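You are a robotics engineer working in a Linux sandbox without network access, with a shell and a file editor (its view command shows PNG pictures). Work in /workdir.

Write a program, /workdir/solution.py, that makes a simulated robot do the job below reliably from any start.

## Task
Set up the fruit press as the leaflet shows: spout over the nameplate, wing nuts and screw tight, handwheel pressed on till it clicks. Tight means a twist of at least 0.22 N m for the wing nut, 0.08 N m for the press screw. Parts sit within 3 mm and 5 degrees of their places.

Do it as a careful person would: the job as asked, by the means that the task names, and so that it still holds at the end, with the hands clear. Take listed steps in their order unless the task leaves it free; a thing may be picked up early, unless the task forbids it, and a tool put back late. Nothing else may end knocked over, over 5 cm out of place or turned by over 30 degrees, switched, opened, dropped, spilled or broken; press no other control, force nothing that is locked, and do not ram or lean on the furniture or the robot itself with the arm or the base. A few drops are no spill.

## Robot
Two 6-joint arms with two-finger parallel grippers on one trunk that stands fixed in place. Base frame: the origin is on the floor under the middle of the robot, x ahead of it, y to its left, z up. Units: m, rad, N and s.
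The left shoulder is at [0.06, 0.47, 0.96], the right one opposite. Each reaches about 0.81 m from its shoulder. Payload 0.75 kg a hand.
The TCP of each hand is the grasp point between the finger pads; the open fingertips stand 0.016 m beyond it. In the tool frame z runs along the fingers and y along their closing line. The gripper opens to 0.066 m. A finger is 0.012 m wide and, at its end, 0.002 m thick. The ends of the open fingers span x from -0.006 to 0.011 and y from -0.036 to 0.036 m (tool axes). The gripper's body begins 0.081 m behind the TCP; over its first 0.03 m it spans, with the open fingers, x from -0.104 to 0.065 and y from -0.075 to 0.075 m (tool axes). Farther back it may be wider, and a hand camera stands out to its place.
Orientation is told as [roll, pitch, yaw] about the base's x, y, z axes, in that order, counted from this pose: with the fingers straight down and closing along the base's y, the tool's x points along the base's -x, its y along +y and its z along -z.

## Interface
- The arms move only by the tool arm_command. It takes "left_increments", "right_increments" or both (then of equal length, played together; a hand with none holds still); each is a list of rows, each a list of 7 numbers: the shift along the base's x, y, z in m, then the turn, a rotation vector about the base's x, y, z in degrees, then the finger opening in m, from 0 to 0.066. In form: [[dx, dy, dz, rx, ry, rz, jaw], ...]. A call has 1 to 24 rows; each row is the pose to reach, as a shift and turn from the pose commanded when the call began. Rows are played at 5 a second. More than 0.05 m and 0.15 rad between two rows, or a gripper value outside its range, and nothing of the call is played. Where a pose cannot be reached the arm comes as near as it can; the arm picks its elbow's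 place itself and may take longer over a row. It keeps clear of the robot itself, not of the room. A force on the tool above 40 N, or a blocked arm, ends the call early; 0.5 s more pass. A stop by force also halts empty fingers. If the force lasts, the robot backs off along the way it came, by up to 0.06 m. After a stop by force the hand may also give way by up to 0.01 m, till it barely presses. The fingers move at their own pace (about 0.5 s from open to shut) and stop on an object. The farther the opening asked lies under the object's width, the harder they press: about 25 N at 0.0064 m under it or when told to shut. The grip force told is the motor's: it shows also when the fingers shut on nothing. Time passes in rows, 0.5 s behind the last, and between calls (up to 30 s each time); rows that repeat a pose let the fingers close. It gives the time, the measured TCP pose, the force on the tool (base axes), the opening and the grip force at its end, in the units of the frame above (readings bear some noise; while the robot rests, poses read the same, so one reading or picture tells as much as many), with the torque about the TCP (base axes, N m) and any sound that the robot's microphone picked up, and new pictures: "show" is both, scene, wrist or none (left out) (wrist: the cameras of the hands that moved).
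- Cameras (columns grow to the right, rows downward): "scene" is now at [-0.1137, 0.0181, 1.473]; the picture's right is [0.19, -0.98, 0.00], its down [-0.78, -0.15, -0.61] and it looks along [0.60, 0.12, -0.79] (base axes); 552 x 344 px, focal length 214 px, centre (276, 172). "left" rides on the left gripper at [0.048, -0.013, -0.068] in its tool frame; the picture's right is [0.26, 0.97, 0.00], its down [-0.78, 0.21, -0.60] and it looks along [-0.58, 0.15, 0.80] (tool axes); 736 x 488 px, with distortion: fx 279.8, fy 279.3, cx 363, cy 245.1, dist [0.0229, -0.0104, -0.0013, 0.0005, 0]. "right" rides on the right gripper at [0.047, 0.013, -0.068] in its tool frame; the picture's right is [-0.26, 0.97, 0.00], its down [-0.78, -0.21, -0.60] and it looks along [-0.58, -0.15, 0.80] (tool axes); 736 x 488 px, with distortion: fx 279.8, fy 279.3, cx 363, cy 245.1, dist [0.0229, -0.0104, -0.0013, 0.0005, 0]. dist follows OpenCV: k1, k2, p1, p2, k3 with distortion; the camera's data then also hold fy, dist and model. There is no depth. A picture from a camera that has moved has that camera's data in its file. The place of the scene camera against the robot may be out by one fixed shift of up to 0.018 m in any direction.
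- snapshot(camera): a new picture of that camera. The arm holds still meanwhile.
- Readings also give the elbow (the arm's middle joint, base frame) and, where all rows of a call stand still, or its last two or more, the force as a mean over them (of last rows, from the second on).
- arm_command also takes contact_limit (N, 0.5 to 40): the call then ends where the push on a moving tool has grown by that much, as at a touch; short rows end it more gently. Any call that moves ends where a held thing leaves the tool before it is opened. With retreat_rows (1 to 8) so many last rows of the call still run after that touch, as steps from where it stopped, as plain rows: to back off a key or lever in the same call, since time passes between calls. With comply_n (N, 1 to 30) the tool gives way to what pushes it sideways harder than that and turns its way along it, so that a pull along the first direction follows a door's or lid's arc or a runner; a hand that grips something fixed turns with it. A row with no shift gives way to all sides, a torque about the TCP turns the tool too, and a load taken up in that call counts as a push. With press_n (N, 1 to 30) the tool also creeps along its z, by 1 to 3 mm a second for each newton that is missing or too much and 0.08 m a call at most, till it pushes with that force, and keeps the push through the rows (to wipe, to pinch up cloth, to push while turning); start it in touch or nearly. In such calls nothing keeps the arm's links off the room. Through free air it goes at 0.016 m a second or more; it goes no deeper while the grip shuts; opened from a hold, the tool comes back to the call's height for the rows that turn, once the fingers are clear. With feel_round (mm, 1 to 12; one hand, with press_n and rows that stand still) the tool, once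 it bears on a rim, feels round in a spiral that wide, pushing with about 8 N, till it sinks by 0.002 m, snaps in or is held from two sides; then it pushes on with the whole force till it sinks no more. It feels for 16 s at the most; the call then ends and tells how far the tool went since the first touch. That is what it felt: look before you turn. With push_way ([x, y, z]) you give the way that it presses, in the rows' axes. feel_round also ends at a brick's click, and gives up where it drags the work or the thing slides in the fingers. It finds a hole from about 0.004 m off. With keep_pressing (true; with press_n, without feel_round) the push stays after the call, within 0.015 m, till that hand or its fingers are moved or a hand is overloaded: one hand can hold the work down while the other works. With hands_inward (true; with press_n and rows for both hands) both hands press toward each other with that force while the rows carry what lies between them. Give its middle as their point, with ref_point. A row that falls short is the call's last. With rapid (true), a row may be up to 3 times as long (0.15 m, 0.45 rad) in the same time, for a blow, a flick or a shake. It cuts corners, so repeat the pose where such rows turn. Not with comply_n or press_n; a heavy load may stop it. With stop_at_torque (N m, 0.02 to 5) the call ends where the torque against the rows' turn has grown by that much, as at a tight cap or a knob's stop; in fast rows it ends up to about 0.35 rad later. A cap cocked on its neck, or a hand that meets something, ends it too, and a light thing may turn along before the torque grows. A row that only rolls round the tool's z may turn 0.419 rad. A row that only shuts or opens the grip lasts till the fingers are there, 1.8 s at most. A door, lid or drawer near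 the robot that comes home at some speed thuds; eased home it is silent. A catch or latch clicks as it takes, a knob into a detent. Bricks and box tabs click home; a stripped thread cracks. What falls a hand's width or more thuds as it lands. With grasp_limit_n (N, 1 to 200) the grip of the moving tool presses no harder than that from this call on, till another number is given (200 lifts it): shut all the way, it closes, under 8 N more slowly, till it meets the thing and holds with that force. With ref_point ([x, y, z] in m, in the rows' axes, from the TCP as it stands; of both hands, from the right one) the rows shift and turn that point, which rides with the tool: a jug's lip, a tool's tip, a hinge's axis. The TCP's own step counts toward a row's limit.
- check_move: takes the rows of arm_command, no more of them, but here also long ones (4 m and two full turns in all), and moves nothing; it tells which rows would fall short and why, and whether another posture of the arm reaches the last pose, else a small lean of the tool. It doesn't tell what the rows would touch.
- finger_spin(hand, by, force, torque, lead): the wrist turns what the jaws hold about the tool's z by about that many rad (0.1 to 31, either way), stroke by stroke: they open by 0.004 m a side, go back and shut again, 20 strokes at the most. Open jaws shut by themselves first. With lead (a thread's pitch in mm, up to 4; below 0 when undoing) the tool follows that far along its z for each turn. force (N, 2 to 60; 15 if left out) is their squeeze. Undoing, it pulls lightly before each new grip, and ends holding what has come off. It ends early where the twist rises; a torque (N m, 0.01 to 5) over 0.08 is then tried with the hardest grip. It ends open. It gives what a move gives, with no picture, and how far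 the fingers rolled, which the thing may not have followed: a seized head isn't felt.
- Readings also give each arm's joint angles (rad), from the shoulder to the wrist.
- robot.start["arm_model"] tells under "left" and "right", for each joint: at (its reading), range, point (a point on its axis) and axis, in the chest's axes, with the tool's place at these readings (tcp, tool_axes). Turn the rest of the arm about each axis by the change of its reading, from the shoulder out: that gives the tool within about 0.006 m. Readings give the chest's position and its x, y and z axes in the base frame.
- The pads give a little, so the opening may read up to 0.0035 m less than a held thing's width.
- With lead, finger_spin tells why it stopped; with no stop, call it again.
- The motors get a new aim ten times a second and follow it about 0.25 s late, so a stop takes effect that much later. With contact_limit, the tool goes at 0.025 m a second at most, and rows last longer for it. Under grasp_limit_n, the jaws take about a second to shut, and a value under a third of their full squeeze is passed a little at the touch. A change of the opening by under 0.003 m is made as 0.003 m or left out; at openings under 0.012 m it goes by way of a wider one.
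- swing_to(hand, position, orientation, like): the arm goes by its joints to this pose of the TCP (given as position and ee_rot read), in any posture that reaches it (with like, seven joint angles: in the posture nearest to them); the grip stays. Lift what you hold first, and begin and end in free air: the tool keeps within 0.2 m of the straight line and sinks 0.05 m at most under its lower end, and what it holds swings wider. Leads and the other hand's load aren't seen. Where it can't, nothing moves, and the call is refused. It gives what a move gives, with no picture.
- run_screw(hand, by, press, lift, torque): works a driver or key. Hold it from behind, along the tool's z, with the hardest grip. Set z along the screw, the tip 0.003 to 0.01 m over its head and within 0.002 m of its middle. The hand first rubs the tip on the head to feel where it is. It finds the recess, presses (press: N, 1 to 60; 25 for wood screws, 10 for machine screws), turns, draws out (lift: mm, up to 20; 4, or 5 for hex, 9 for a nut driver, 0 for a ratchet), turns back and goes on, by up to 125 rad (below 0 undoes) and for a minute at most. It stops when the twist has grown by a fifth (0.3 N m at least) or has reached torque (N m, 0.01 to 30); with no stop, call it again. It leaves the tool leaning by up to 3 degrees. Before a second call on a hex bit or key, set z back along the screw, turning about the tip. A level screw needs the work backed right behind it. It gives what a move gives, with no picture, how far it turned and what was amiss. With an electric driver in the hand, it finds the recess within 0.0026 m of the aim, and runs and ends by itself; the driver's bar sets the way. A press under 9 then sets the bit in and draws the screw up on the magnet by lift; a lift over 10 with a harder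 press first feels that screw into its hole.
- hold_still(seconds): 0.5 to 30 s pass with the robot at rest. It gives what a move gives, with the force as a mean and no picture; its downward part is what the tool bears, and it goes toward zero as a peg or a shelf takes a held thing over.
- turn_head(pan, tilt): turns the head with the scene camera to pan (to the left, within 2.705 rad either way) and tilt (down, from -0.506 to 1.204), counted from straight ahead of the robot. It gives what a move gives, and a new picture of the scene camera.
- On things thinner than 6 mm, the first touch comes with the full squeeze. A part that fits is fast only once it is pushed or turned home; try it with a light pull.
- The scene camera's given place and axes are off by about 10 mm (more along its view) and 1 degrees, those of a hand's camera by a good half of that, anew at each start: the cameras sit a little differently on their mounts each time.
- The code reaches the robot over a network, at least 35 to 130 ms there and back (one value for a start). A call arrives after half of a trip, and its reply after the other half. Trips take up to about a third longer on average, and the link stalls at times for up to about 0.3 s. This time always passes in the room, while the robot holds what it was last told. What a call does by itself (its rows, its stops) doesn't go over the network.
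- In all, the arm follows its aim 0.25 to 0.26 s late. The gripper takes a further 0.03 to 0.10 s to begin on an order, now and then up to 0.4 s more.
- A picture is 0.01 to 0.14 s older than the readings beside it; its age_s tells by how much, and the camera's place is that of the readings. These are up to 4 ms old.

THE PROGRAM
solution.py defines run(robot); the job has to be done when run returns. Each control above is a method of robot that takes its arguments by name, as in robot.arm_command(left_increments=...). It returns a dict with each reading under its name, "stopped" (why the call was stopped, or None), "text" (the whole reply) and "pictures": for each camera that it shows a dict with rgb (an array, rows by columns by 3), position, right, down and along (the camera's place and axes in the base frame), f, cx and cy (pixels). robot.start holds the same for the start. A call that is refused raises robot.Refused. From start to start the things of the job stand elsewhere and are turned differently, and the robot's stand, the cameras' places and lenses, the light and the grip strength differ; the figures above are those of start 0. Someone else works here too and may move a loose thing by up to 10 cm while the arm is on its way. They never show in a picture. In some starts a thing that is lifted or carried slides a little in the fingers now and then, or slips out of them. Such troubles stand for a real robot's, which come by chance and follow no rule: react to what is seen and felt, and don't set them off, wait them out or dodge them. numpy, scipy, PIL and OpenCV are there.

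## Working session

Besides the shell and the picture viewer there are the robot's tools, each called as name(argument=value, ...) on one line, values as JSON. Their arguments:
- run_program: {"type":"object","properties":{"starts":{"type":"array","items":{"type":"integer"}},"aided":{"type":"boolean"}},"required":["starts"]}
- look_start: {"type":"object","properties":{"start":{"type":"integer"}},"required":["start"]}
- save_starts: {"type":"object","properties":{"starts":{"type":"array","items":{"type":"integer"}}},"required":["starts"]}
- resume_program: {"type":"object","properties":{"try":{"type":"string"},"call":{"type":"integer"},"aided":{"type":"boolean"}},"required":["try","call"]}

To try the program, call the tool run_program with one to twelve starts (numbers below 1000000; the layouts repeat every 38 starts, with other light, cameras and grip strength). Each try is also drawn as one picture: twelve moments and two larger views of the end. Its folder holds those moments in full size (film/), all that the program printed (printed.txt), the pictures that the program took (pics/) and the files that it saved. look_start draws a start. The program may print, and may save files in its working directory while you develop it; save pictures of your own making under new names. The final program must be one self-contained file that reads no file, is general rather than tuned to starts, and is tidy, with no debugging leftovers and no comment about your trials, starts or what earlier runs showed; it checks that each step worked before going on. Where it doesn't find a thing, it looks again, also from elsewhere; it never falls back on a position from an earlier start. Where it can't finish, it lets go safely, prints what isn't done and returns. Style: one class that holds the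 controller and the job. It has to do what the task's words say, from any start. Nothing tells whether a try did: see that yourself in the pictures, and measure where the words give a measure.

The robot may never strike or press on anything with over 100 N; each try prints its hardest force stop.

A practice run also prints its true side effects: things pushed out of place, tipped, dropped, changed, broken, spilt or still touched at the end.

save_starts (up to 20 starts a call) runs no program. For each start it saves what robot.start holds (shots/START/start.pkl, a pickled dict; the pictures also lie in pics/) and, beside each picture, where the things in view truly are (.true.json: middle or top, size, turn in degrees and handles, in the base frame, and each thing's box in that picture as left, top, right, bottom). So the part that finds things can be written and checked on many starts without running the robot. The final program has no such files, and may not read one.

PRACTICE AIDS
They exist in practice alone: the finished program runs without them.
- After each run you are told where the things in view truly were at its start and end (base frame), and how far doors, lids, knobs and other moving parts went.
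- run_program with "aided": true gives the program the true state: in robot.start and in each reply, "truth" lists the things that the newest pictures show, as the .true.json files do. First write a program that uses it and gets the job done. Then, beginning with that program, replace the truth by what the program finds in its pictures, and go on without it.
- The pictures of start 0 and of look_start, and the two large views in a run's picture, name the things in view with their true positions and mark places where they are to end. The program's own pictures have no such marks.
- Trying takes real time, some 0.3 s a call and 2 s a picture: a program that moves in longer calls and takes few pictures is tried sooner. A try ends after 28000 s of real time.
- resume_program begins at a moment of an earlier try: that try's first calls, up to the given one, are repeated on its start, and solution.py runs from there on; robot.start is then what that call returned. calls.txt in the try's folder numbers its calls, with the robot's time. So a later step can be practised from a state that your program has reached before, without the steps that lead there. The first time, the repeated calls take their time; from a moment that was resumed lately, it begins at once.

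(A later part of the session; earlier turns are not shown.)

```bash
cd /workdir; cat src/c_cam.py src/d_const.py src/e_ctl.py
```

```text
# ---------------------------------------------------------------- pictures


def camera_pose(picture):
    u, _, v = np.linalg.svd(np.array([picture["right"], picture["down"], picture["along"]]).T)
    return frame(u @ v, picture["position"])


def prepare(picture, gain=1.0):
    """A picture as brightness and two colour contrasts, with its lens."""
    rgb = np.asarray(picture["rgb"], np.float32)
    r, g, b = cv2.split(rgb * gain)
    tones = cv2.GaussianBlur(cv2.merge([(r + g + b) / 3, (r - g) * 1.2, ((r + g) / 2 - b) * 1.2]), (0, 0), 0.6)
    smooth = cv2.GaussianBlur(tones, (0, 0), 1.0)
    gx, gy = cv2.Sobel(smooth, -1, 1, 0) / 8, cv2.Sobel(smooth, -1, 0, 1) / 8
    xx, xy, yy = (gx * gx).sum(2), (gx * gy).sum(2), (gy * gy).sum(2)
    return Record(rgb=rgb, tones=tones, grain=np.dstack([xx - yy, 2 * xy]) / (xx + yy + 16)[..., None],
                  slope=np.sqrt(xx + yy), focal=np.array([picture["f"], picture["fy"]]),
                  centre=np.array([picture["cx"], picture["cy"]]), lens=np.array(picture["dist"], float))


def suited(view, name):
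    """The picture as it suits a part: the bright steel of the screw has only faint edges."""
    return view.keen if name == "screw" else view


def project(view, points):
    depth = np.maximum(points[..., 2], 1e-4)
    x, y, k = points[..., 0] / depth, points[..., 1] / depth, view.lens
    r = np.minimum(x * x + y * y, 3.0)
    gain = 1 + r * (k[0] + r * (k[1] + r * k[4]))
    return np.stack([x * gain + 2 * k[2] * x * y + k[3] * (r + 2 * x * x),
                     y * gain + k[2] * (r + 2 * y * y) + 2 * k[3] * x * y], -1) * view.focal + view.centre


def rays(view, pixels):
    matrix = np.array([[view.focal[0], 0, view.centre[0]], [0, view.focal[1], view.centre[1]], [0, 0, 1]])
    flat = cv2.undistortPoints(np.array(pixels, float).reshape(-1, 1, 2), matrix, view.lens).reshape(-1, 2)
    return np.c_[flat, np.ones(len(flat))]


def sample(image, pixels, border=cv2.BORDER_REPLICATE):
    return cv2.remap(image, pixels.astype(np.float32), None, cv2.INTER_LINEAR, borderMode=border)


def in_sight(view, points):
    """Which points, given in the camera's frame, lie within the picture."""
    pixels = project(view, points)
    return (points[..., 2] > 0.01) & ((pixels > 3) & (pixels < np.array(view.rgb.shape[1::-1]) - 4)).all(-1)


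def visible_edges(view, shape, pose, others=()):
    """Indices, points, pixels and normals of the edges that show; poses are in the camera's frame."""
    eye = inverse(pose)[:3, 3]
    edges = contour(shape, eye)
    index = np.flatnonzero(np.isfinite(edges[:, 0]))
    index = index[in_sight(view, apply(pose, edges[index, :3]))]
    index = index[~hidden(shape, edges[index, :3], eye, -0.0002)]
    for other, other_pose in others:
        back = inverse(other_pose)
        index = index[~hidden(other, apply(back @ pose, edges[index, :3]), back[:3, 3], 0.0007)]
    points = edges[index, :3]
    pixels = project(view, apply(pose, points))
    along = project(view, apply(pose, points + edges[index, 3:] * 1e-4)) - pixels
    along /= np.linalg.norm(along, axis=1, keepdims=True) + 1e-12
    return index, points, pixels, along[:, ::-1] * [-1, 1]


def nearest_edges(view, pixels, normals, reach):
    """For each pixel, how far along its normal the likeliest edge lies, and how much to trust it."""
    steps = np.arange(-reach - 1, reach + 1.01, 0.5)
    spots = pixels[:, None] + steps[:, None] * normals[:, None]
    profile = sum(sample(view.tones, spots + k * normals[:, None, ::-1] * [1, -1]) for k in (-1, 0, 1)) / 3
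    slope = np.linalg.norm(profile[:, 2:] - profile[:, :-2], axis=2)
    middle, steps = slope[:, 1:-1], steps[2:-2]
    peak = (middle >= slope[:, :-2]) & (middle > slope[:, 2:])
    best = (peak * np.minimum(middle, 20 + 0.2 * middle) * np.exp(-((steps / reach) ** 2))).argmax(1)
    row = np.arange(len(best))
    a, b, c = slope[row, best], slope[row, best + 1], slope[row, best + 2]
    found = peak[row, best]
    return steps[best] + found * 0.25 * (a - c) / np.minimum(a - 2 * b + c, -1e-6), found * np.clip((b - 2) / 6, 0, 1)


def edge_rates(view, pose, points, normals):
    """How each edge point moves along its normal as the shape steps in its own frame."""
    seen = apply(pose, points)
    pixels = project(view, seen)
    rate = np.stack([((project(view, seen + 1e-5 * axis) - pixels) * normals).sum(1) for axis in pose[:3, :3].T], 1)
    return pixels, np.c_[rate, np.cross(points, rate)] / 1e-5


def agreement(view, pixels, normals):
    """How well the picture's grain runs along an outline, for each of its placings."""
    nx, ny = normals.T
    return (sample(view.grain, pixels, cv2.BORDER_CONSTANT) * np.c_[nx * nx - ny * ny, 2 * nx * ny]).sum(2).mean(1)


def fit_edges(view, shape, pose, prior, information, others=(), reaches=(6, 4, 3, 2, 2)):
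    """Draws the shape onto the picture's edges; gives its pose, how well it matches and how sure that is."""
    for reach in reaches:
        index, points, pixels, normals = visible_edges(view, shape, pose, others)
        if len(points) < 12:
            return Record(pose=pose, score=0.0, count=0, share=0.0, likeness=0.0)
        gap, trust = nearest_edges(view, pixels, normals, reach)
        targets = pixels + gap[:, None] * normals
        for width in (0.5, 0.3, 0.22, 0.22):
            pixels, rates = edge_rates(view, pose, points, normals)
            miss = ((targets - pixels) * normals).sum(1)
            weight = trust / (1 + (miss / (width * reach)) ** 2) ** 2
            total = (rates.T * weight) @ rates + information
            pose = pose @ step(np.linalg.solve(total, (rates.T * weight) @ miss - information @ between(prior, pose)))
    slack = 0.4 * reach * np.maximum(1, 0.15 / apply(pose, points)[:, 2])
    eye = inverse(pose)[:3, 3]
    edges = contour(shape, eye)[:, :3]
    whole = np.sum(~hidden(shape, edges[np.isfinite(edges[:, 0])], eye, -0.0002))
    return Record(pose=pose, information=total, score=np.mean(trust * (np.abs(miss) < slack)), count=len(points),
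                  share=len(points) / whole, likeness=agreement(view, pixels[None], normals)[0])


def best_shift(view, shape, pose, radius, others=()):
    """Slides the shape's outline over the picture; gives the pose at which it matches best, and how well."""
    _, _, pixels, normals = visible_edges(view, shape, pose, others)
    if len(pixels) < 12:
        return pose, 0.0
    thin = max(1, len(pixels) // 150)
    shifts = np.mgrid[-radius:radius + 1:2, -radius:radius + 1:2].reshape(2, -1).T
    match = agreement(view, pixels[::thin] + shifts[:, None], normals[::thin])
    a, b = rays(view, [pixels.mean(0), pixels.mean(0) + shifts[match.argmax()]])
    return step(np.r_[0, 0, 0, np.cross(unit(a), unit(b))]) @ pose, float(match.max())


# ---------------------------------------------------------------- the job

ORDER = ("pan", "basket", "bag", "plate", "block", "beam", "nut1", "nut2", "screw", "wheel")
# What a part is centred on: the mate, the height on it, and how far that counts against the base's middle.
MATES = {"bag": ("basket", 0.03, 0.5), "plate": ("basket", 0.06, 0.7), "block": ("plate", 0.04, 1.0),
         "screw": ("beam", 0.0236, 1.0), "wheel": ("screw", 0.058, 1.0)}
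NUT_THREAD = Record(pitch=0.00125, torque=0.4, creep=0.35, flats=PI, turn=0.0, height=0.002, floor=0.02)
THREADS = {"nut1": NUT_THREAD, "nut2": NUT_THREAD,
           "screw": Record(pitch=0.0015, torque=0.22, creep=0.15, flats=PI / 3, turn=PI / 6, height=0.041, floor=0.0266)}
STUDS = (-0.1, 0.1)
PARKED = {hand: pointing((0.3, SHOULDER[hand][1], 1.08), 0.0, 0.2) for hand in HANDS}
OVERVIEW = ((0.34, 0.11, 0.1), (0.43, 0.13, 0.2), (0.25, 0.13, 0.0), (0.26, 0.4, 0.0), (0.34, 0.42, 0.1), (0.42, 0.4, 0.2))
PLATFORM = (0.19, 0.838)
UPRIGHT_REACH = 0.548
EMPTY = 0.0015
CELL = 0.005
SEARCH_STEP = 0.003
SEARCH_GRID = np.mgrid[0.17:0.8:SEARCH_STEP, -0.75:0.75:SEARCH_STEP]
ARM_DOUBT = np.r_[np.full(6, 0.028), 0.003, 0.003, 0.007, np.full(3, 0.005), np.full(3, 0.001), np.full(3, 0.003)]
FINE = np.array([0.0007, 0.0007, 0.003, 0.015, 0.015, 0.008])
FAIR = np.array([0.0015, 0.0015, 0.004, 0.025, 0.025, 0.025])
LOOSE = np.array([0.0018, 0.0018, 0.002, 0.035, 0.035, 0.1])


class FruitPress:
    """The controller of both arms, and the job."""

    def __init__(self, robot):
        self.robot = robot
        self.reading = robot.start
        self.aim = {hand: self.measured(hand) for hand in HANDS}
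        self.jaw = dict.fromkeys(HANDS, OPEN)
        self.lens = {hand: inverse(self.measured(hand)) @ camera_pose(robot.start["pictures"][hand]) for hand in HANDS}
        self.held = dict.fromkeys(HANDS)
        self.seat_known = dict.fromkeys(HANDS, False)
        self.where, self.lost, self.hints, self.studs = {}, {}, [], {}
        self.fitted, self.table, self.votes, self.clicked = [], None, 0.0, False
        self.slots = {name: slice(36 + 6 * i, 42 + 6 * i) for i, name in enumerate(PARTS)}
        self.slots.update(left=slice(0, 18), right=slice(18, 36))
        self.error = {hand: np.zeros(18) for hand in HANDS}
        self.spread = np.diag(np.r_[ARM_DOUBT, ARM_DOUBT, np.ones(6 * len(PARTS))] ** 2)
        self.last_seen_from = {hand: self.measured(hand) for hand in HANDS}

    # ------------------------------------------------------------ readings and calibration

    def call(self, name, **arguments):
        reply = getattr(self.robot, name)(**arguments)
        if "left_position" in reply:
            self.reading = reply
        self.clicked |= any(sound in str(reply.get("heard")) for sound in ("snap", "click"))
        return reply

    def measured(self, hand):
        axes = Rotation.from_euler("xyz", self.reading[hand + "_ee_rot"]).as_matrix()
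        return frame(axes, self.reading[hand + "_position"]) @ rot_y(PI)

    def joints(self, hand):
        return np.delete(self.reading[hand + "_joint angles"], 2) * MIRROR[hand]

    def width(self, hand):
        return self.reading[hand + "_gripper_width"]

    def force(self, hand):
        return np.array(self.reading[hand + "_force"])

    def tool(self, hand, error=None):
        """Where the tool truly is.  The error holds joint offsets, the camera's seat and a passing remainder."""
        error = self.error[hand] if error is None else error
        q = self.joints(hand)
        return self.measured(hand) @ inverse(forward(hand, q)) @ forward(hand, q + error[:6]) @ step(error[12:])

    def seat(self, hand, error=None):
        """The camera in the tool's frame."""
        return self.lens[hand] @ step((self.error[hand] if error is None else error)[6:12])

    def angles_for(self, hand, pose):
        """The joint readings at which the tool truly has this pose."""
        return backward(hand, pose @ inverse(step(self.error[hand][12:]))) - self.error[hand][:6]

    def note(self, name, pose, doubt, within=EYE):
        """Takes a part to be at this pose, with a doubt along and about the axes within which it has that pose."""
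        slot, axes = self.slots[name], np.kron(np.eye(2), within[:3, :3])
        self.where[name] = pose
        self.spread[slot, :] = self.spread[:, slot] = 0
        self.spread[slot, slot] = axes.T @ np.diag(np.square(doubt)) @ axes

    def drift(self, hand):
        """Lets the remainder of the arm's error fade with the way gone since the last picture."""
        way = between(self.last_seen_from[hand], self.measured(hand))
        keep = 0.97 * np.exp(-np.linalg.norm(way[:3]) / 0.15 - np.linalg.norm(way[3:]) / 0.6)
        fade = np.r_[np.ones(12), np.full(6, keep)]
        slot = self.slots[hand]
        self.error[hand] = self.error[hand] * fade
        self.spread[slot, :] *= fade[:, None]
        self.spread[:, slot] *= fade
        self.spread[slot, slot] += np.diag(np.r_[np.full(6, 4e-4), np.zeros(6), ARM_DOUBT[12:]] ** 2 * (1 - keep**2))
        self.last_seen_from[hand] = self.measured(hand)

    def on_press(self, name):
        return name in self.where and self.where[name][2, 3] > TABLE + 0.025

    def loosen(self, shift):
        """Allows for the press having slid so far over the table, with all that is on it."""
        base, rates = self.where["base"], np.zeros((len(self.spread), 3))
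        slides = [base @ slide @ inverse(base) for slide in (at(1e-5), at(y=1e-5), at(yaw=7e-5))]
        for name in ["base"] + list(filter(self.on_press, PARTS)):
            rates[self.slots[name]] = np.transpose([between(self.where[name], slide @ self.where[name]) for slide in slides])
        self.spread += rates @ rates.T * (shift / 1e-5) ** 2

    def expect(self, hand, name):
        """A part's pose in the camera (the fingers' for None), and how that depends on the unknowns."""
        def pose_for(error):
            back = inverse(self.seat(hand, error))
            return back if name is None else back @ inverse(self.tool(hand, error)) @ self.where[name]

        pose = pose_for(self.error[hand])
        rates = np.zeros((6, len(self.spread)))
        rates[:, self.slots[hand]] = np.array([between(pose, pose_for(self.error[hand] + 1e-5 * e))
                                               for e in np.eye(18)]).T / 1e-5
        if name is not None:
            rates[:, self.slots[name]] = np.eye(6)
        return Record(pose=pose, rates=rates, spread=rates @ self.spread @ rates.T)

    def learn(self, expected, fit):
        """Shares out among the unknowns what a fit has shown."""
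        gain = self.spread @ expected.rates.T @ np.linalg.inv(expected.spread)
        change = gain @ between(expected.pose, fit.pose)
        self.spread -= gain @ (expected.spread - np.linalg.inv(fit.information)) @ gain.T
        self.spread = (self.spread + self.spread.T) / 2
        for hand in HANDS:
            self.error[hand] = self.error[hand] + change[self.slots[hand]]
        for name in self.where:
            self.where[name] = self.where[name] @ step(change[self.slots[name]])

    def find_fingers(self, hand, view):
        """Calibrates the camera's seat on the outline of the open fingers."""
        shape, expected = finger_edges(self.width(hand) / MM), self.expect(hand, None)
        _, points, _, normals = visible_edges(view, shape, expected.pose)
        shifts = np.mgrid[-12:13, -12:13, -12:13].reshape(3, -1).T * 1.3 * MM
        match = agreement(view, project(view, apply(expected.pose, points[::3] + shifts[:, None])), normals[::3])
        start = expected.pose @ at(*shifts[match.argmax()])
        fit = fit_edges(view, shape, start, expected.pose, np.linalg.inv(expected.spread))
        if fit.score > 0.85:
            self.learn(expected, fit)
        return fit.score > 0.85

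    # ------------------------------------------------------------ looking

    def picture(self, hand):
        """A picture from the hand's camera; where it is dark, the sum of several."""
        total = 0.0
        for _ in range(16):
            picture = self.call("snapshot", camera=hand)["pictures"][hand]
            total = total + np.asarray(picture["rgb"], np.float32)
            if total.mean() > 40 * (1 + (np.mean(picture["rgb"]) < 20)):
                break
        self.drift(hand)
        view = prepare({**picture, "rgb": total})
        view.keen = prepare({**picture, "rgb": total}, 2.0)
        if not self.seat_known[hand] and self.width(hand) > OPEN - 0.003:
            self.seat_known[hand] = self.find_fingers(hand, view)
        return view

    def screens(self, hand, but):
        """All that may hide a part from this hand's camera, in the camera's frame."""
        back = inverse(self.seat(hand))
        world = back @ inverse(self.tool(hand))
        things = [(PARTS[name].shape, world @ pose) for name, pose in self.where.items() if name != but]
        if self.held[hand] and self.held[hand].name != but:
            things.append((PARTS[self.held[hand].name].shape, back @ self.held[hand].pose))
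        return [(gripper(round(self.width(hand) / MM), False), back)] + things

    def match(self, hand, view, name):
        """Fits a part near where it is thought to be."""
        shape, expected, screens = PARTS[name].shape, self.expect(hand, name), self.screens(hand, name)
        view, information = suited(view, name), np.linalg.inv(expected.spread)
        blur = 280 * np.sqrt(np.linalg.eigvalsh(expected.spread[:3, :3])[-1]) / np.linalg.norm(expected.pose[:3, 3])
        start = best_shift(view, shape, expected.pose, int(min(3 * blur, 70)), screens)[0] if blur > 1.5 else expected.pose
        fit = fit_edges(view, shape, start, expected.pose, information, screens,
                        np.maximum((10, 8, 6, 4, 3, 2, 2) if blur > 8 else (5, 4, 3, 2, 2), 2 * PARTS[name].rough))
        surprise = between(expected.pose, fit.pose)
        fit.surprise, fit.expected = np.sqrt(surprise @ information @ surprise), expected
        return fit

    def sight(self, hand, view, name, least=0.55):
        """Takes over what a fit of the part shows, if it is good; the less of it shows, the better it has to be."""
        fit = self.match(hand, view, name)
        fit.good = fit.score >= (least if fit.count >= 25 else 0.8) and fit.surprise < 6
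        if fit.good:
            self.learn(fit.expected, fit)
        return fit

    def sight_press(self, hand, view, name):
        """Sights a part of the press; where it does not show as expected, tries whether the press has slid."""
        fit, before = self.match(hand, view, name), self.spread.copy()
        if fit.count > 60 and (fit.score < 0.65 or fit.surprise > 6):
            self.loosen(0.005)
            if self.match(hand, view, name).score < max(0.65, fit.score + 0.1 * (fit.surprise < 6)):
                self.spread = before
        return self.sight(hand, view, name)

    def sight_among(self, hand, view, name, poses, doubt):
        """Takes a part to be near the one of these poses that fits best, the likeliest being the first."""
        scores = []
        for pose in poses:
            self.note(name, pose, doubt)
            fit = self.match(hand, view, name)
            scores.append(fit.score * (fit.count >= 25 and fit.surprise < 4))
            if scores[-1] > 0.85:
                break
        self.note(name, poses[int(np.argmax(scores))], doubt)
        return self.sight(hand, view, name).good

    # ------------------------------------------------------------ moving

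    def play(self, hand, poses, **options):
        """Plays tool poses, given as readings; tells whether all of them were played."""
        for first in range(0, len(poses), 24):
            steps = [offset(self.aim[hand], pose) for pose in poses[first:first + 24]]
            rows = [[*map(float, s[:3]), *map(float, np.degrees(s[3:])), float(self.jaw[hand])] for s in steps]
            reply = self.call("arm_command", **{hand + "_increments": rows}, **options)
            if reply["stopped"] or "out of reach" in reply["text"]:
                self.lose_aim(hand)
                return False
            self.aim[hand] = moved(self.aim[hand], steps[-1])
        return True

    def lose_aim(self, hand):
        """After the robot has changed the command by itself, takes the one that holds the arm where it is."""
        self.aim[hand] = self.resting(hand, backward(hand, self.measured(hand)))

    def resting(self, hand, q):
        """The command under which the joints rest at these angles, urged neither way."""
        return forward(hand, q + (self.lag(hand, q, 1) + self.lag(hand, q, -1)) / 2)

    def lag(self, hand, q, change):
        """How far the command has to lead joints that stick and sag, as they move this way."""
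        span = np.hypot(*(forward(hand, q)[:3, 3] - SHOULDER[hand])[:2])
        return np.radians(np.where(change > 0, [0.1, -0.8 * span, -0.1, 0.1, 0.15, 0.1],
                                   [-0.1, -3.6 * span, -0.75, -0.1, -0.2, -0.1]))

    def correct(self, hand, goal, share):
        """Books a share of what the joints fell short by to the command, so that the next move makes up for it."""
        short = goal - backward(hand, self.measured(hand))
        self.aim[hand] = forward(hand, backward(hand, self.aim[hand]) - share * np.clip(short, -0.04, 0.04))

    def sweep(self, hand, postures):
        """Moves joint by joint through these postures."""
        postures = [backward(hand, self.aim[hand])] + postures
        goal, change = postures[-1], postures[-1] - postures[-2]
        postures[-1] = goal + self.lag(hand, goal, change)
        poses = [self.aim[hand]]
        for a, b in zip(postures, postures[1:]):
            for share in np.linspace(0, 1, int(np.abs(b - a).max() / 0.01) + 2):
                pose = forward(hand, a + (b - a) * share)
                way = offset(poses[-1], pose)
                if np.linalg.norm(way[:3]) > 0.03 or np.linalg.norm(way[3:]) > 0.11 or share == 1:
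                    poses.append(pose)
        need(self.play(hand, poses[1:] + poses[-1:] * 2), "the arm was stopped on its way")
        self.correct(hand, goal, 0.5 * (np.abs(change) > 0.05))

    def push(self, hand, way, pace=0.015, **options):
        """Shifts and turns the command along a straight line."""
        count = int(max(np.linalg.norm(way[:3]) / pace, np.linalg.norm(way[3:]) / 0.1)) + 1
        poses = [moved(self.aim[hand], way * min(k / count, 1)) for k in range(1, count + 2)]
        return self.play(hand, poses, **options)

    def nudge(self, hand, way, care=FINE, learn=0.4, pace=0.015):
        """Shifts and turns the tool itself.  A way that is short beside the care spares the stickiest joints."""
        now = self.measured(hand)
        q = backward(hand, now)
        rates = np.array([offset(now, forward(hand, q + 1e-5 * e)) for e in np.eye(6)]).T / 1e-5 / care[:, None]
        ease = np.radians([1, 0.25, 0.7, 1, 1, 1]) * max(1, np.abs(way / care).max() / 2, abs(way[2] / care[2]) * 2) ** 2
        weight = rates.T @ rates
        change = np.linalg.solve(weight + np.diag(ease**-2), weight @ (backward(hand, moved(now, way)) - q))
        moving = np.abs(change) > np.radians([0.03, 0.15, 0.08, 0.08, 0.06, 0.1])
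        command = np.where(moving, q + change + self.lag(hand, q + change, change), backward(hand, self.aim[hand]))
        need(self.push(hand, offset(self.aim[hand], forward(hand, command)), pace), "the hand was stopped")
        self.correct(hand, q + change, learn * moving)

    def settle(self, hand, goal, care=FINE, tries=6):
        """Corrects the command till the tool rests at the goal, within the care."""
        for left in range(tries, -1, -1):
            miss = offset(self.tool(hand), goal)
            there = np.hypot(*miss[:2]) < care[0] and (np.abs(miss) < care).all()
            if there or not left:
                return there
            need(np.linalg.norm(miss[:3]) < 0.12, "the hand is far from its place")
            self.nudge(hand, miss, care)

    def roll(self, hand, angle, pace, **options):
        """Rolls the wrist alone by this angle, from where it is."""
        rest, count = self.resting(hand, backward(hand, self.measured(hand))), int(abs(angle) / pace) + 1
        return self.play(hand, [rest @ rot_z(angle * min(k / count, 1)) for k in range(count + 2)], **options)

    def swing(self, hand, pose):
        """A move by the robot's own planner, after which the command is known exactly."""
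        angles = Rotation.from_matrix((pose @ rot_y(PI))[:3, :3]).as_euler("xyz")
        self.call("swing_to", hand=hand, position=list(map(float, pose[:3, 3])), orientation=list(map(float, angles)))
        self.aim[hand] = pose

    def set_jaw(self, hand, opening, **options):
        self.jaw[hand] = opening
        return self.play(hand, [self.aim[hand]] * 2, **options)

    # ------------------------------------------------------------ keeping clear

    def obstacles(self, *but):
        clouds = [apply(pose, PARTS[name].shape.cloud) for name, pose in self.where.items() if name not in but]
        return np.vstack(clouds + [np.full((1, 3), 9.0)])

    def clearance(self, pose, jaw, points, load=None):
        """How far the gripper at this pose, with a load, keeps from these points and from the table."""
        bodies = [(gripper(round(jaw / MM)), pose)] + ([(PARTS[load.name].shape, pose @ load.pose)] if load else [])
        least = 0.05
        for shape, place in bodies:
            local = apply(inverse(place), points)
            local = local[((local > shape.corners.min(0) - least) & (local < shape.corners.max(0) + least)).all(1)]
            least = min(least, distance(shape, local).min()) if len(local) else least
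        return least

    def headroom(self, pose, jaw, platform=True, load=None):
        """How far the gripper and its load are above the table, and clear of the robot's own platform."""
        corners = apply(pose, gripper(round(jaw / MM)).corners)
        if load:
            corners = np.vstack([corners, apply(pose @ load.pose, PARTS[load.name].shape.corners)])
        beside = np.maximum(corners[:, 0] - PLATFORM[0], corners[:, 2] - PLATFORM[1]).min() if platform else np.inf
        return min(corners[:, 2].min() - TABLE, beside)

    def route(self, hand, start, end, margin):
        """Postures that lead from start to end past all known things, the shortest such way first."""
        points, load, jaw = self.obstacles(), self.held[hand], self.jaw[hand]

        def room(q):
            pose = forward(hand, q + self.error[hand][:6])
            return min(self.clearance(pose, jaw, points, load), self.headroom(pose, jaw, load=load))

        ends = [(forward(hand, q)[:3, 3], min(room(q), margin) - 0.003) for q in (start, end)]

        @functools.lru_cache(None)
        def clear(i, j):
            a, b = stops[i], stops[j]
            for share in np.linspace(0, 1, int(np.abs(b - a).max() / 0.03) + 2)[1:]:
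                q = a + (b - a) * share
                spot = forward(hand, q)[:3, 3]
                if room(q) < min([margin] + [least + 0.15 * np.linalg.norm(spot - place) for place, least in ends]):
                    return False
            return True

        stops = [start, end]
        for q in (start, end):
            stops += [backward(hand, raised(forward(hand, q), height)) for height in (0.04, 0.09, 0.15)]
            stops += [q + np.array([0, -lift, 0, 0, 0.3 * lift, 0]) for lift in (0.1, 0.2, 0.35)]
            stops += [q + np.array([0, -1.4 * fold, fold, 0, 0.4 * fold, 0]) for fold in (0.3, 0.6, 0.9)]
        stops = stops[:2] + [q for q in stops[2:] if leeway(q) > -0.05]
        poses = [forward(hand, q) for q in stops]
        queue, done = [(0.0, [0])], set()
        while queue:
            length, path = heapq.heappop(queue)
            if path[-1] in done or (len(path) > 1 and not clear(*path[-2:])):
                continue
            if path[-1] == 1:
                return [stops[i] for i in path[1:]]
            done.add(path[-1])
            for j in set(range(len(stops))) - done:
                way = offset(poses[path[-1]], poses[j])
                heapq.heappush(queue, (length + np.linalg.norm(way * [1, 1, 1, 0.1, 0.1, 0.1]) + 0.01, path + [j]))
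        return None

    def travel(self, hand, goal):
        """Goes to a true pose on a way that keeps clear of all known things."""
        start, end = backward(hand, self.aim[hand]), self.angles_for(hand, goal)
        need(leeway(end) > -0.15, "a pose is out of reach")
        route = next(filter(None, (self.route(hand, start, end, margin) for margin in (0.03, 0.012, 0.005))), None)
        need(route, "no free way")
        self.sweep(hand, route)

    def viewpoint(self, hand, target, reach, azimuth, lean, spin=0.0):
        """The tool pose that shows the target from this far, just beyond the fingertips."""
        pose = pointing((0, 0, 0), azimuth, lean, spin)
        lens = self.lens[hand][:3, 3]
        return at(*(target - apply(pose, lens + reach * unit([-0.2, -8 * lens[1], 1])))) @ pose

    def bearing(self, hand, point):
        return np.arctan2(*(point - SHOULDER[hand])[1::-1])

    def park(self, hand):
        if np.linalg.norm(offset(self.measured(hand), PARKED[hand])[:3]) > 0.08:
            self.travel(hand, PARKED[hand])

    def stand_by(self, working):
        """Gets the other hand out of the way."""
        self.park(HANDS[working == HANDS[0]])
```

```bash
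cd /workdir; cat src/e_find.py src/f_skill.py
```

```text
    # ------------------------------------------------------------ finding things

    def tinted(self, hand, view, name):
        """Spots over the table where the picture has the tint of a part, the likeliest first."""
        spec, back = PARTS[name], inverse(self.tool(hand) @ self.seat(hand))
        spots = np.dstack([*SEARCH_GRID, np.full(SEARCH_GRID[0].shape, TABLE + 0.6 * min(spec.height, 0.05))])
        seen = apply(back, spots)
        pixels, shown = project(view, seen), in_sight(view, seen) & (np.linalg.norm(seen, axis=2) < 0.55)
        colours = sample(cv2.GaussianBlur(view.rgb, (0, 0), 1.2), pixels)
        table = colours[shown & (colours.mean(2) > 0.7 * view.rgb.mean())]
        if len(table) < 100:
            return []
        view.table = np.median(table, 0)
        r, g, b = np.moveaxis(colours / view.table, 2, 0)
        total = r + g + b + 0.1
        tints = np.dstack([np.log(total / 3), (r - g) / total, (g - b) / total])
        like = shown * np.exp(-0.5 * (((tints - spec.tint) / (0.4, 0.025 + 0.15 * spec.tint[1], 0.03)) ** 2).sum(2))
        if name == "screw":
            busy = cv2.GaussianBlur(np.linalg.norm(view.grain, axis=2), (0, 0), 5)
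            like *= 2 * sample(busy - np.linalg.norm(cv2.GaussianBlur(view.grain, (0, 0), 5), axis=2), pixels)
        like = cv2.GaussianBlur(like, (0, 0), 0.45 * np.sqrt(spec.area) / SEARCH_STEP)
        peaks = (like == cv2.dilate(like, np.ones((7, 7)))) & (like > 0.04)
        spots = spots[peaks][np.argsort(-like[peaks])]
        for shape, pose in self.screens(hand, name):
            local = inverse(pose) @ back
            spots = spots[~hidden(shape, apply(local, spots), inverse(pose)[:3, 3], 0.004 * (name != "base") - 0.001)]
        return spots

    def guesses(self, hand, view, name, spots):
        """Poses on the table, near these spots, in which a part matches the picture; the best first."""
        spec, camera, found = PARTS[name], self.tool(hand) @ self.seat(hand), []
        fingers, blurred = self.screens(hand, name)[:1], Record(**vars(view))
        blurred.grain = cv2.GaussianBlur(suited(view, name).grain, (0, 0), 0.6 + 10 * spec.radius)
        for spot in spots:
            slide = int((0.012 + 0.35 * spec.radius) * view.focal[0] / np.linalg.norm(spot - camera[:3, 3]))
            tried = [best_shift(blurred, spec.shape, inverse(camera) @ at(*spot[:2], TABLE, yaw) @ spec.rest, slide, fingers)
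                     for yaw in np.arange(0, max(spec.period, 0.01), min(0.012 / spec.radius, 0.3))]
            for pose, match in sorted(tried, key=lambda option: -option[1])[:2]:
                flat = camera @ pose @ inverse(spec.rest)
                ray = flat[:3, 3] - camera[:3, 3]
                found.append((match, at(*camera[:3, 3] + ray * (TABLE - camera[2, 3]) / ray[2], yaw_of(flat)) @ spec.rest))
        return [pose for match, pose in sorted(found, key=lambda option: -option[0])]

    def lay_flat(self, name, pose, doubt):
        """Takes a part to lie on the table, about in this pose."""
        rest = PARTS[name].rest
        pose = pose @ inverse(rest)
        doubts = [doubt, doubt, 0.0004, 0.003, 0.003, 15 * doubt]
        self.note(name, at(*pose[:2, 3], TABLE, yaw_of(pose)) @ rest, doubts, rest)

    def glint(self, hand, view, pose):
        """How far the screw at this pose in the camera shows light and shade, with plain table all round it."""
        angle = np.arange(40) * PI / 20
        around = apply(pose @ inverse(LYING), np.c_[0.052 * np.cos(angle), 0.034 * np.sin(angle), 0 * angle])
        shown = in_sight(view, around)
        for shape, place in self.screens(hand, "screw"):
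            shown &= ~hidden(shape, apply(inverse(place), around), inverse(place)[:3, 3], 0.004)
        pixels = project(view, around)[None]
        colour = np.log((sample(cv2.GaussianBlur(view.rgb, (0, 0), 2), pixels)[0] + 1) / view.table)
        calm = sample(cv2.GaussianBlur(view.slope, (0, 0), 2), pixels)[0] < 1.5 + 2 * np.percentile(view.slope, 25)
        plain = shown & calm & (np.abs(colour.mean(1)) < 0.4) & (np.ptp(colour, axis=1) < 0.12)
        body = np.mgrid[0:0.001, -0.004:0.0041:0.002, 0:0.064:0.002].reshape(3, -1).T
        dark, light = np.percentile(sample(view.tones, project(view, apply(pose, body))[None])[0, :, 0], [5, 95])
        return min(1, plain.sum() / max(0.7 * shown.sum(), 6)) * min(1, (light - dark) / (0.55 * view.table.mean()))

    def search(self, hand, view, name, centre=UP, radius=np.inf):
        """Looks for a part that lies anywhere on the table, or within a radius.  A doubtful find is kept as a hint,
        and counts once a close look from elsewhere bears it out."""
        spec, best, camera = PARTS[name], Record(quality=0.0), self.tool(hand) @ self.seat(hand)
        spots = [spot for spot in self.tinted(hand, view, name) if np.hypot(*(spot - centre)[:2]) < radius]
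        before = dict(self.where), self.spread.copy()
        for pose in self.guesses(hand, view, name, spots[:2 if spec.radius > 0.06 else 6])[:5]:
            self.lay_flat(name, pose, 0.005)
            fit = self.match(hand, view, name)
            fit.start, fit.quality = pose, (fit.score + fit.likeness) * min(1, fit.share / (0.45 if name == "base" else 0.8))
            fit.quality *= self.glint(hand, view, fit.pose) if name == "screw" else 1.0
            best = max(best, fit, key=lambda option: option.quality)
        self.where, self.spread = before
        self.log('search', hand, name, round(best.quality, 2), best.start[:2, 3].round(3) if best.quality else '')
        if best.quality < 0.6 * spec.sure:
            return False
        find = Record(name=name, quality=best.quality, spot=(camera @ best.pose)[:3, 3], eye=camera[:3, 3])
        borne_out = np.linalg.norm(best.pose[:3, 3]) < 0.35 and any(
            hint.name == name and hint.quality > 0.85 * spec.sure and np.linalg.norm(hint.spot - find.spot) < 0.008
            and np.linalg.norm(hint.eye - find.eye) > 0.04 for hint in self.hints)
        if best.quality < spec.sure * (0.85 if borne_out else 1.0):
            self.hints.append(find)
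            return False
        self.lay_flat(name, best.start, 0.005)
        self.learn(self.expect(hand, name), best)
        self.lost.pop(name, None)
        return True

    def missing(self):
        carried = [load.name for load in self.held.values() if load]
        return [name for name in PARTS if name not in self.where and name not in carried]

    def scan(self, hand):
        """Takes a picture, checks the known parts in it and looks for the others."""
        view = self.picture(hand)
        for name in [name for name in PARTS if name in self.where]:
            fit = self.sight(hand, view, name, 0.68)
            if name == "base" and fit.good and not self.fitted:
                self.votes += self.nameplate_vote(hand, view, fit)
        for name in self.missing():
            self.search(hand, view, name)
        return view

    def look_at(self, hand, spot, reach, turn, lean, spin=0.0):
        """Goes where the camera shows a spot from about this side; tells whether it could."""
        for more in (0.0, 0.2, 0.4, 0.6):
            pose = self.viewpoint(hand, spot, reach, self.bearing(hand, spot) + turn, lean + more, spin)
            if leeway(self.angles_for(hand, pose)) > 0 and self.headroom(pose, OPEN) > 0.03:
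                if self.clearance(pose, OPEN, self.obstacles()) > 0.025:
                    self.stand_by(hand)
                    self.jaw[hand] = OPEN
                    self.travel(hand, pose)
                    return True
        return False

    def look_for(self, name, spot, reach):
        """Looks at a spot from several sides, till the part is found."""
        spot = np.array([*spot[:2], TABLE + 0.01])
        for turn, lean in ((0.0, 0.15), (0.8, 0.35), (-0.8, 0.35)):
            if name not in self.where and self.look_at(self.nearest(spot), spot, reach, turn, lean):
                self.scan(self.nearest(spot))

    def overview(self, whole):
        """Passes over the table with both hands; unless the whole is asked for, only while something is missing."""
        for hand, side in zip(HANDS, (1, -1)):
            for x, y, lean in OVERVIEW:
                if whole or self.missing():
                    self.stand_by(hand)
                    self.jaw[hand] = OPEN
                    self.travel(hand, pointing((x, side * y, 1.05), -0.26 * side, lean))
                    self.scan(hand)

    def follow_hints(self):
        """Takes a closer look at the doubtful finds of the parts that are still missing."""
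        for name in self.missing():
            seen = []
            for hint in sorted((hint for hint in self.hints if hint.name == name), key=lambda hint: -hint.quality):
                among = hint.spot[0] < min([0.3] + [pose[0, 3] for pose in self.where.values()]) + 0.44
                if among and len(seen) < 3 and all(np.linalg.norm(hint.spot - spot) > 0.05 for spot in seen):
                    seen.append(hint.spot)
                    self.look_for(name, hint.spot, 0.24 + PARTS[name].radius)
        self.hints = []

    def lose(self, name, spot):
        self.where.pop(name, None)
        self.lost[name] = np.array(spot)

    def find_missing(self):
        """Finds what has been moved or dropped: first near where it was, then anywhere."""
        for name, spot in list(self.lost.items()):
            self.look_for(name, spot, 0.3)
        self.follow_hints()
        self.overview(False)
        self.follow_hints()
        need(not self.missing(), "not found: " + ", ".join(self.missing()))

    def survey(self):
        """Finds all parts, and with them calibrates both arms."""
        if not self.where:
            for hand in HANDS:
                self.swing(hand, PARKED[hand])
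            self.overview(True)
        self.find_missing()
        rims = np.vstack([apply(pose, PARTS[name].footprint)[:, :2] for name, pose in self.where.items()])
        low, high = rims.min(0) - 0.03, rims.max(0) + 0.03
        self.table = np.maximum(low, (PLATFORM[0] + 0.01, -1)), np.minimum(high, (low[0] + 0.43, 1))

    def nameplate_vote(self, hand, view, fit):
        """Above zero if the base's side in view bears out that the nameplate is toward the base's -y, else below."""
        side = np.sign(inverse(fit.pose)[1, 3])
        x, z = np.meshgrid(np.arange(-0.11, 0.111, 0.001), np.arange(0.008, 0.021, 0.001))
        face = np.dstack([x, np.full(x.shape, side * 0.0794), z])
        pixels, line_up = project(view, apply(fit.pose, face)), apply(fit.pose, face[6])
        shown = in_sight(view, line_up)
        for shape, pose in self.screens(hand, "base"):
            shown &= ~hidden(shape, apply(inverse(pose), line_up), inverse(pose)[:3, 3], 0.002)
        middle, ends = shown & (np.abs(x[0]) < 0.035), shown & (np.abs(x[0]) > 0.055)
        tall = np.linalg.norm(pixels[0, 110] - pixels[-1, 110])
        squareness = side * unit(inverse(fit.pose)[:3, 3] - face[6, 110])[1]
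        if squareness < 0.15 or middle.sum() < 50 or ends.sum() < 20 or tall < 2:
            return 0.0
        tone = sample(view.tones, pixels)[..., 0].mean(0)
        plainness = np.clip((tone[middle].mean() / np.median(tone[ends]) - 0.89) / 0.08, -1, 1)
        return side * plainness * min(1, squareness / 0.3)

    def face_base(self):
        """Studies the base with both cameras, and turns its frame so that the nameplate is toward its -y."""
        for hand in HANDS:
            base, good = self.where["base"], 0
            middle = apply(base, [0, 0, 0.06])
            across = wrap(yaw_of(base) + PI / 2 - self.bearing(hand, middle), PI)
            face = apply(base, [0, 0.079 * np.sign(np.sin(yaw_of(base) - self.bearing(hand, middle) - across)), 0.02])
            for view in ((face, 0.3, across, 0.3), (middle, 0.25, 0, 0.15), (face, 0.26, across / 2, 0.45),
                         (middle, 0.27, -0.9 * np.sign(across), 0.5), (face, 0.24, across, 0.6), (middle, 0.26, 0, 0.3, 1.5)):
                if (good < 3 or abs(self.votes) < 2) and self.look_at(hand, *view):
                    picture = self.picture(hand)
                    fit = self.sight(hand, picture, "base", 0.68)
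                    good += fit.good
                    self.votes += self.nameplate_vote(hand, picture, fit) if fit.good else 0.0
                    self.log('votes', self.votes)
            need(good >= 2, "the base is not seen well")
        need(abs(self.votes) > 0.9, "the nameplate is not found")
        if self.votes < 0:
            slot, half = self.slots["base"], np.diag([-1.0, -1, 1, -1, -1, 1])
            self.where["base"], self.votes = self.where["base"] @ rot_z(PI), -self.votes
            self.spread[slot, :] = half @ self.spread[slot, :]
            self.spread[:, slot] = self.spread[:, slot] @ half

    # ------------------------------------------------------------ taking and setting down

    def alike(self, name, pose, period=None):
        """The poses in which a part looks the same; with a period of 0, all that come of turning it where it lies."""
        period = PARTS[name].period if period is None else period
        return [moved(pose, np.r_[0, 0, 0, 0, 0, turn]) for turn in np.arange(0, 2 * PI - 0.01, period or PI / 12)]

    def strain(self, hand, pose, rise):
        """How awkward a tool pose is, together with the rise from it; infinite beyond reach."""
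        low = self.angles_for(hand, pose)
        joints = leeway(low)
        if joints >= 0:
            joints = min(joints, leeway(self.angles_for(hand, raised(pose, rise))))
        if joints < 0:
            return np.inf
        return PI - tilt_of(pose) + 0.1 * abs(low[5]) + 0.1 * abs(low[3]) + 6 * max(0.2 - joints, 0)

    def holds(self, name, poses, rise, points, among, taking=False):
        """For each hand and grasp, the best of these poses of the part, with what it costs."""
        found = {}
        for hand, index in among:
            way, best = PARTS[name].grasps[index], Record(cost=np.inf)
            grip, jaw = (way.pose, way.opening) if taking else (way.hold, way.release)
            if self.headroom(poses[0] @ grip, jaw, False) < -0.0015:
                continue
            for strain, k in sorted((self.strain(hand, pose @ grip, rise), k) for k, pose in enumerate(poses)):
                if strain >= best.cost:
                    break
                room = min(self.clearance(raised(poses[k] @ grip, height), jaw, points) for height in (0, 0.015, 0.035))
                cost = strain + max(0.007 - room, 0) / 0.005 + way.drawback
                if room > 0.001 and cost < best.cost and self.headroom(poses[k] @ grip, jaw) > -0.0015:
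                    best = found[hand, index] = Record(cost=cost, pose=poses[k])
        return found

    def carry_between(self, name, sources, targets):
        """The cheapest carry with a hand and grasp that suit both ends."""
        carries = [Record(hand=hand, way=PARTS[name].grasps[index], source=sources[hand, index].pose, goal=target.pose,
                          cost=sources[hand, index].cost + target.cost)
                   for (hand, index), target in targets.items() if (hand, index) in sources]
        return min(carries, key=lambda carry: carry.cost, default=Record(cost=np.inf))

    def free_poses(self, name, keep_off):
        """Ways to lay a part on the table, within where things stood at first, and the room it has at each."""
        spec, (low, high) = PARTS[name], self.table
        taken = np.ones(tuple(((high - low) / CELL + 2).astype(int))[::-1], np.uint8)
        for other, pose in [item for item in self.where.items() if item[0] != name] + [("base", pose) for pose in keep_off]:
            cv2.fillConvexPoly(taken, ((apply(pose, PARTS[other].footprint)[:, :2] - low) / CELL).round().astype(np.int32), 0)
        rooms = cv2.distanceTransform(taken, cv2.DIST_L2, 5).T * CELL
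        spots, found = np.mgrid[low[0]:high[0]:0.015, low[1]:high[1]:0.015].reshape(2, -1).T, []
        for yaw in np.arange(0, max(spec.period, 0.1) - 0.01, PI / 8):
            rims = spots[:, None] + apply(rot_z(yaw) @ spec.rest, np.vstack([spec.footprint, np.zeros(3)]))[:, :2]
            inside = ((rims > low) & (rims < high)).all((1, 2)) & ((spots > low + 0.05) & (spots < high - (0, 0.05))).all(1)
            room = rooms[tuple(((rims[inside] - low) / CELL).round().astype(int).T)].min(0)
            found.append(np.c_[spots[inside], np.full(len(room), yaw), room][room > 0.015])
        return np.vstack(found)

    def plan_carry(self, name, goals, rise, keep_off=()):
        """The next carry that takes a part toward one of the goals: straight there, or by way of a spot on the table.
        Without goals it goes to a spot that is clear of the base at the poses to keep off."""
        spec, points = PARTS[name], self.obstacles(name)
        every = list(itertools.product(HANDS, range(len(spec.grasps))))
        firm = [key for key in every if spec.grasps[key[1]].drawback < 1]
        sources = self.holds(name, self.alike(name, self.where[name]), 0.03, points, every, True)
        targets = self.holds(name, goals, rise, points, firm) if goals else {}
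        best = self.carry_between(name, sources, targets)
        best.last = True
        if best.cost < 2.5 or not sources or (goals and not targets):
            return best

        def cheapest(found):
            return {key: found[key].cost for hand in HANDS
                    for key in sorted((key for key in found if key[0] == hand), key=lambda key: found[key].cost)[:5]}

        first = cheapest(sources)
        second = cheapest(targets) or {key: 0.0 for key in firm if spec.grasps[key[1]].lean < 0.01}
        free = self.free_poses(name, keep_off)
        worry = 25 * np.maximum(0.05 - free[:, 3], 0) + 15 * np.maximum(PLATFORM[0] + 0.09 - free[:, 0], 0)
        for costs in (first, second):
            spans = {hand: np.linalg.norm(free[:, :2] - SHOULDER[hand][:2], axis=1) for hand in HANDS}
            worry += np.min([cost + 10 * np.maximum(np.abs(spans[hand] - 0.43) - 0.11, 0) for (hand, _), cost in costs.items()], 0)
        for _ in range(min(40, len(free))):
            x, y, yaw, _ = free[worry.argmin()]
            worry += 0.7 * (np.hypot(free[:, 0] - x, free[:, 1] - y) < 0.06) * (1 + 9 * (free[:, 2] == yaw))
            alike = self.alike(name, at(x, y, TABLE, yaw) @ spec.rest)
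            carry = self.carry_between(name, sources, self.holds(name, alike, 0.03, points, first))
            if carry.cost + 1 < best.cost:
                around = np.vstack([points] + [apply(pose, PARTS["base"].shape.cloud) for pose in keep_off[-1:]])
                onward = self.holds(name, alike, 0.03, around, second, True)
                carry.cost += 1 + self.carry_between(name, onward, targets or onward).cost
                carry.last = False
                best = min(best, carry, key=lambda option: option.cost)
        return best

    def inspect(self, hand, name, least=0.55):
        return self.sight(hand, self.picture(hand), name, least)

    def standoff(self, hand, pose, rise):
        """A pose this much higher than the given one, drawn back toward the shoulder if need be."""
        back = unit((SHOULDER[hand] - pose[:3, 3]) * [1, 1, 0])
        options = [at(*(back * k * 0.01 + UP * rise)) @ pose for k in range(8)]
        return next((option for option in options if leeway(self.angles_for(hand, option)) > 0), options[-1])

    def descend(self, hand, goal, stride=0.015):
        """Lowers the tool to the goal, or till it bears on something; gives how much higher it stopped."""
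        for _ in range(20):
            miss = offset(self.tool(hand), goal)
            if -miss[2] < 0.0008:
                break
            down = np.clip(-0.8 * miss[2], 0.0015, stride)
            self.nudge(hand, np.r_[miss[:2], -down, miss[3:]], FINE * [1, 1, 0.3, 1, 1, 1])
            held_up = offset(self.tool(hand), goal)[2] - miss[2] < 0.7 * down
            if self.force(hand)[2] > (6 if held_up else 12):
                break
        return -offset(self.tool(hand), goal)[2]

    def rise(self, hand, height):
        """Lifts the tool, straight up at first."""
        goal = self.standoff(hand, self.tool(hand), height)
        if height > 0.035:
            self.nudge(hand, np.r_[0, 0, 0.025, 0, 0, 0])
        self.nudge(hand, offset(self.tool(hand), goal))

    def check_hold(self, hand, view):
        """Fits the held part, to see how it sits in the fingers."""
        load = self.held[hand]
        view, prior = suited(view, load.name), inverse(self.seat(hand)) @ load.pose
        shape, screens, rough = PARTS[load.name].shape, self.screens(hand, load.name), PARTS[load.name].rough
        information = np.diag(np.array([0.002, 0.002, 0.002, 0.04, 0.04, 0.04]) ** -2.0)
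        reaches = np.minimum(np.array([10, 7, 5, 3, 2, 2]) * rough, 12)
        fit = max((fit_edges(view, shape, start, prior, information, screens, reaches)
                   for start in (prior, best_shift(view, shape, prior, 30, screens)[0])), key=lambda option: option.score)
        if fit.score > 0.5:
            load.pose = self.seat(hand) @ fit.pose
        return fit

    def check_neighbours(self, hand, view, name):
        """Finds anew the loose things near a part that do not show where they were."""
        for other in [other for other in self.where if other not in self.fitted + ["base", name]]:
            spot = self.where[other][:3, 3]
            if np.linalg.norm(spot - self.where[name][:3, 3]) < 0.25:
                fit = self.match(hand, view, other)
                if fit.share > 0.7 and fit.score < 0.4:
                    self.search(hand, view, other, spot, 0.14)

    def take(self, carry, name):
        """Picks a part up, or finds that it is gone."""
        hand, way, spec = carry.hand, carry.way, PARTS[name]
        grip = inverse(self.where[name]) @ carry.source @ way.pose
        self.stand_by(hand)
        self.jaw[hand] = OPEN
        self.travel(hand, self.standoff(hand, self.where[name] @ grip, 0.06))
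        view = self.picture(hand)
        if not self.sight(hand, view, name, 0.45).good:
            if not self.search(hand, view, name, self.where[name][:3, 3], 0.14):
                self.lose(name, self.where[name][:3, 3])
            return False
        self.check_neighbours(hand, view, name)
        if self.clearance(self.where[name] @ grip, way.opening, self.obstacles(name)) < -0.002:
            return False
        self.jaw[hand] = way.opening
        top = apply(self.where[name], spec.shape.corners)[:, 2].max()
        above = top + 0.008 - apply(self.where[name] @ grip, [0.004, 0, 0.017])[2]
        self.nudge(hand, offset(self.tool(hand), raised(self.where[name] @ grip, above + 0.008)))
        fit = self.inspect(hand, name, 0.45)
        if fit.count > 40 and fit.score < 0.25:
            self.lose(name, self.where[name][:3, 3])
            return False
        goal = self.where[name] @ grip
        self.settle(hand, raised(goal, above), FAIR, 3)
        need(self.descend(hand, goal) < 0.004, f"the fingers do not get round the {name}")
        self.settle(hand, goal, FAIR, 2)
        self.set_jaw(hand, 0.0)
        miss = (inverse(self.tool(hand)) @ goal)[:3, 3] * [1, 0, 1]
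        self.held[hand] = Record(name=name, pose=at(*miss) @ inverse(way.hold), release=way.release, source=carry.source)
        seated = self.on_press(name)
        del self.where[name]
        need(self.width(hand) > EMPTY, f"the {name} is not between the fingers")
        self.rise(hand, max(0.035, seated * (spec.entry + 0.01)))
        under = PLATFORM[0] + 0.01 - apply(self.tool(hand) @ self.held[hand].pose, spec.shape.corners)[:, 0].min()
        if under > 0:
            self.nudge(hand, np.r_[under, 0, 0, 0, 0, 0])
        return True

    def let_go(self, hand):
        load, self.held[hand] = self.held[hand], None
        self.note(load.name, self.tool(hand) @ load.pose, [0.002, 0.002, 0.002, 0.03, 0.03, 0.03])
        self.set_jaw(hand, load.release)

    def set_down(self, hand, pose):
        """Lays the held part down, feeling for the touch."""
        load = self.held[hand]
        self.check_hold(hand, self.picture(hand))
        self.travel(hand, self.standoff(hand, pose @ inverse(load.pose), 0.04))
        self.check_hold(hand, self.picture(hand))
        self.descend(hand, raised(pose @ inverse(load.pose), 0.012))
        self.descend(hand, raised(pose @ inverse(load.pose), -0.012), 0.004)
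        self.let_go(hand)
        if pose[2, 3] < TABLE + 0.025:
            self.lay_flat(load.name, self.where[load.name], 0.004)
        self.rise(hand, 0.06)
        self.inspect(hand, load.name)

    def fetch(self, name, goals, rise, keep_off=()):
        """Gets a part into the hand that can bring it to one of the goals, and gives that carry.  Without goals it
        lays the part aside."""
        for _ in range(6):
            self.find_missing()
            carry = self.plan_carry(name, goals, rise, keep_off)
            need(carry.cost < np.inf, f"there is no way to carry the {name}")
            if self.take(carry, name):
                if not carry.last:
                    self.set_down(carry.hand, carry.goal)
                if carry.last or not goals:
                    return carry
        need(False, f"the {name} could not be fetched")
```

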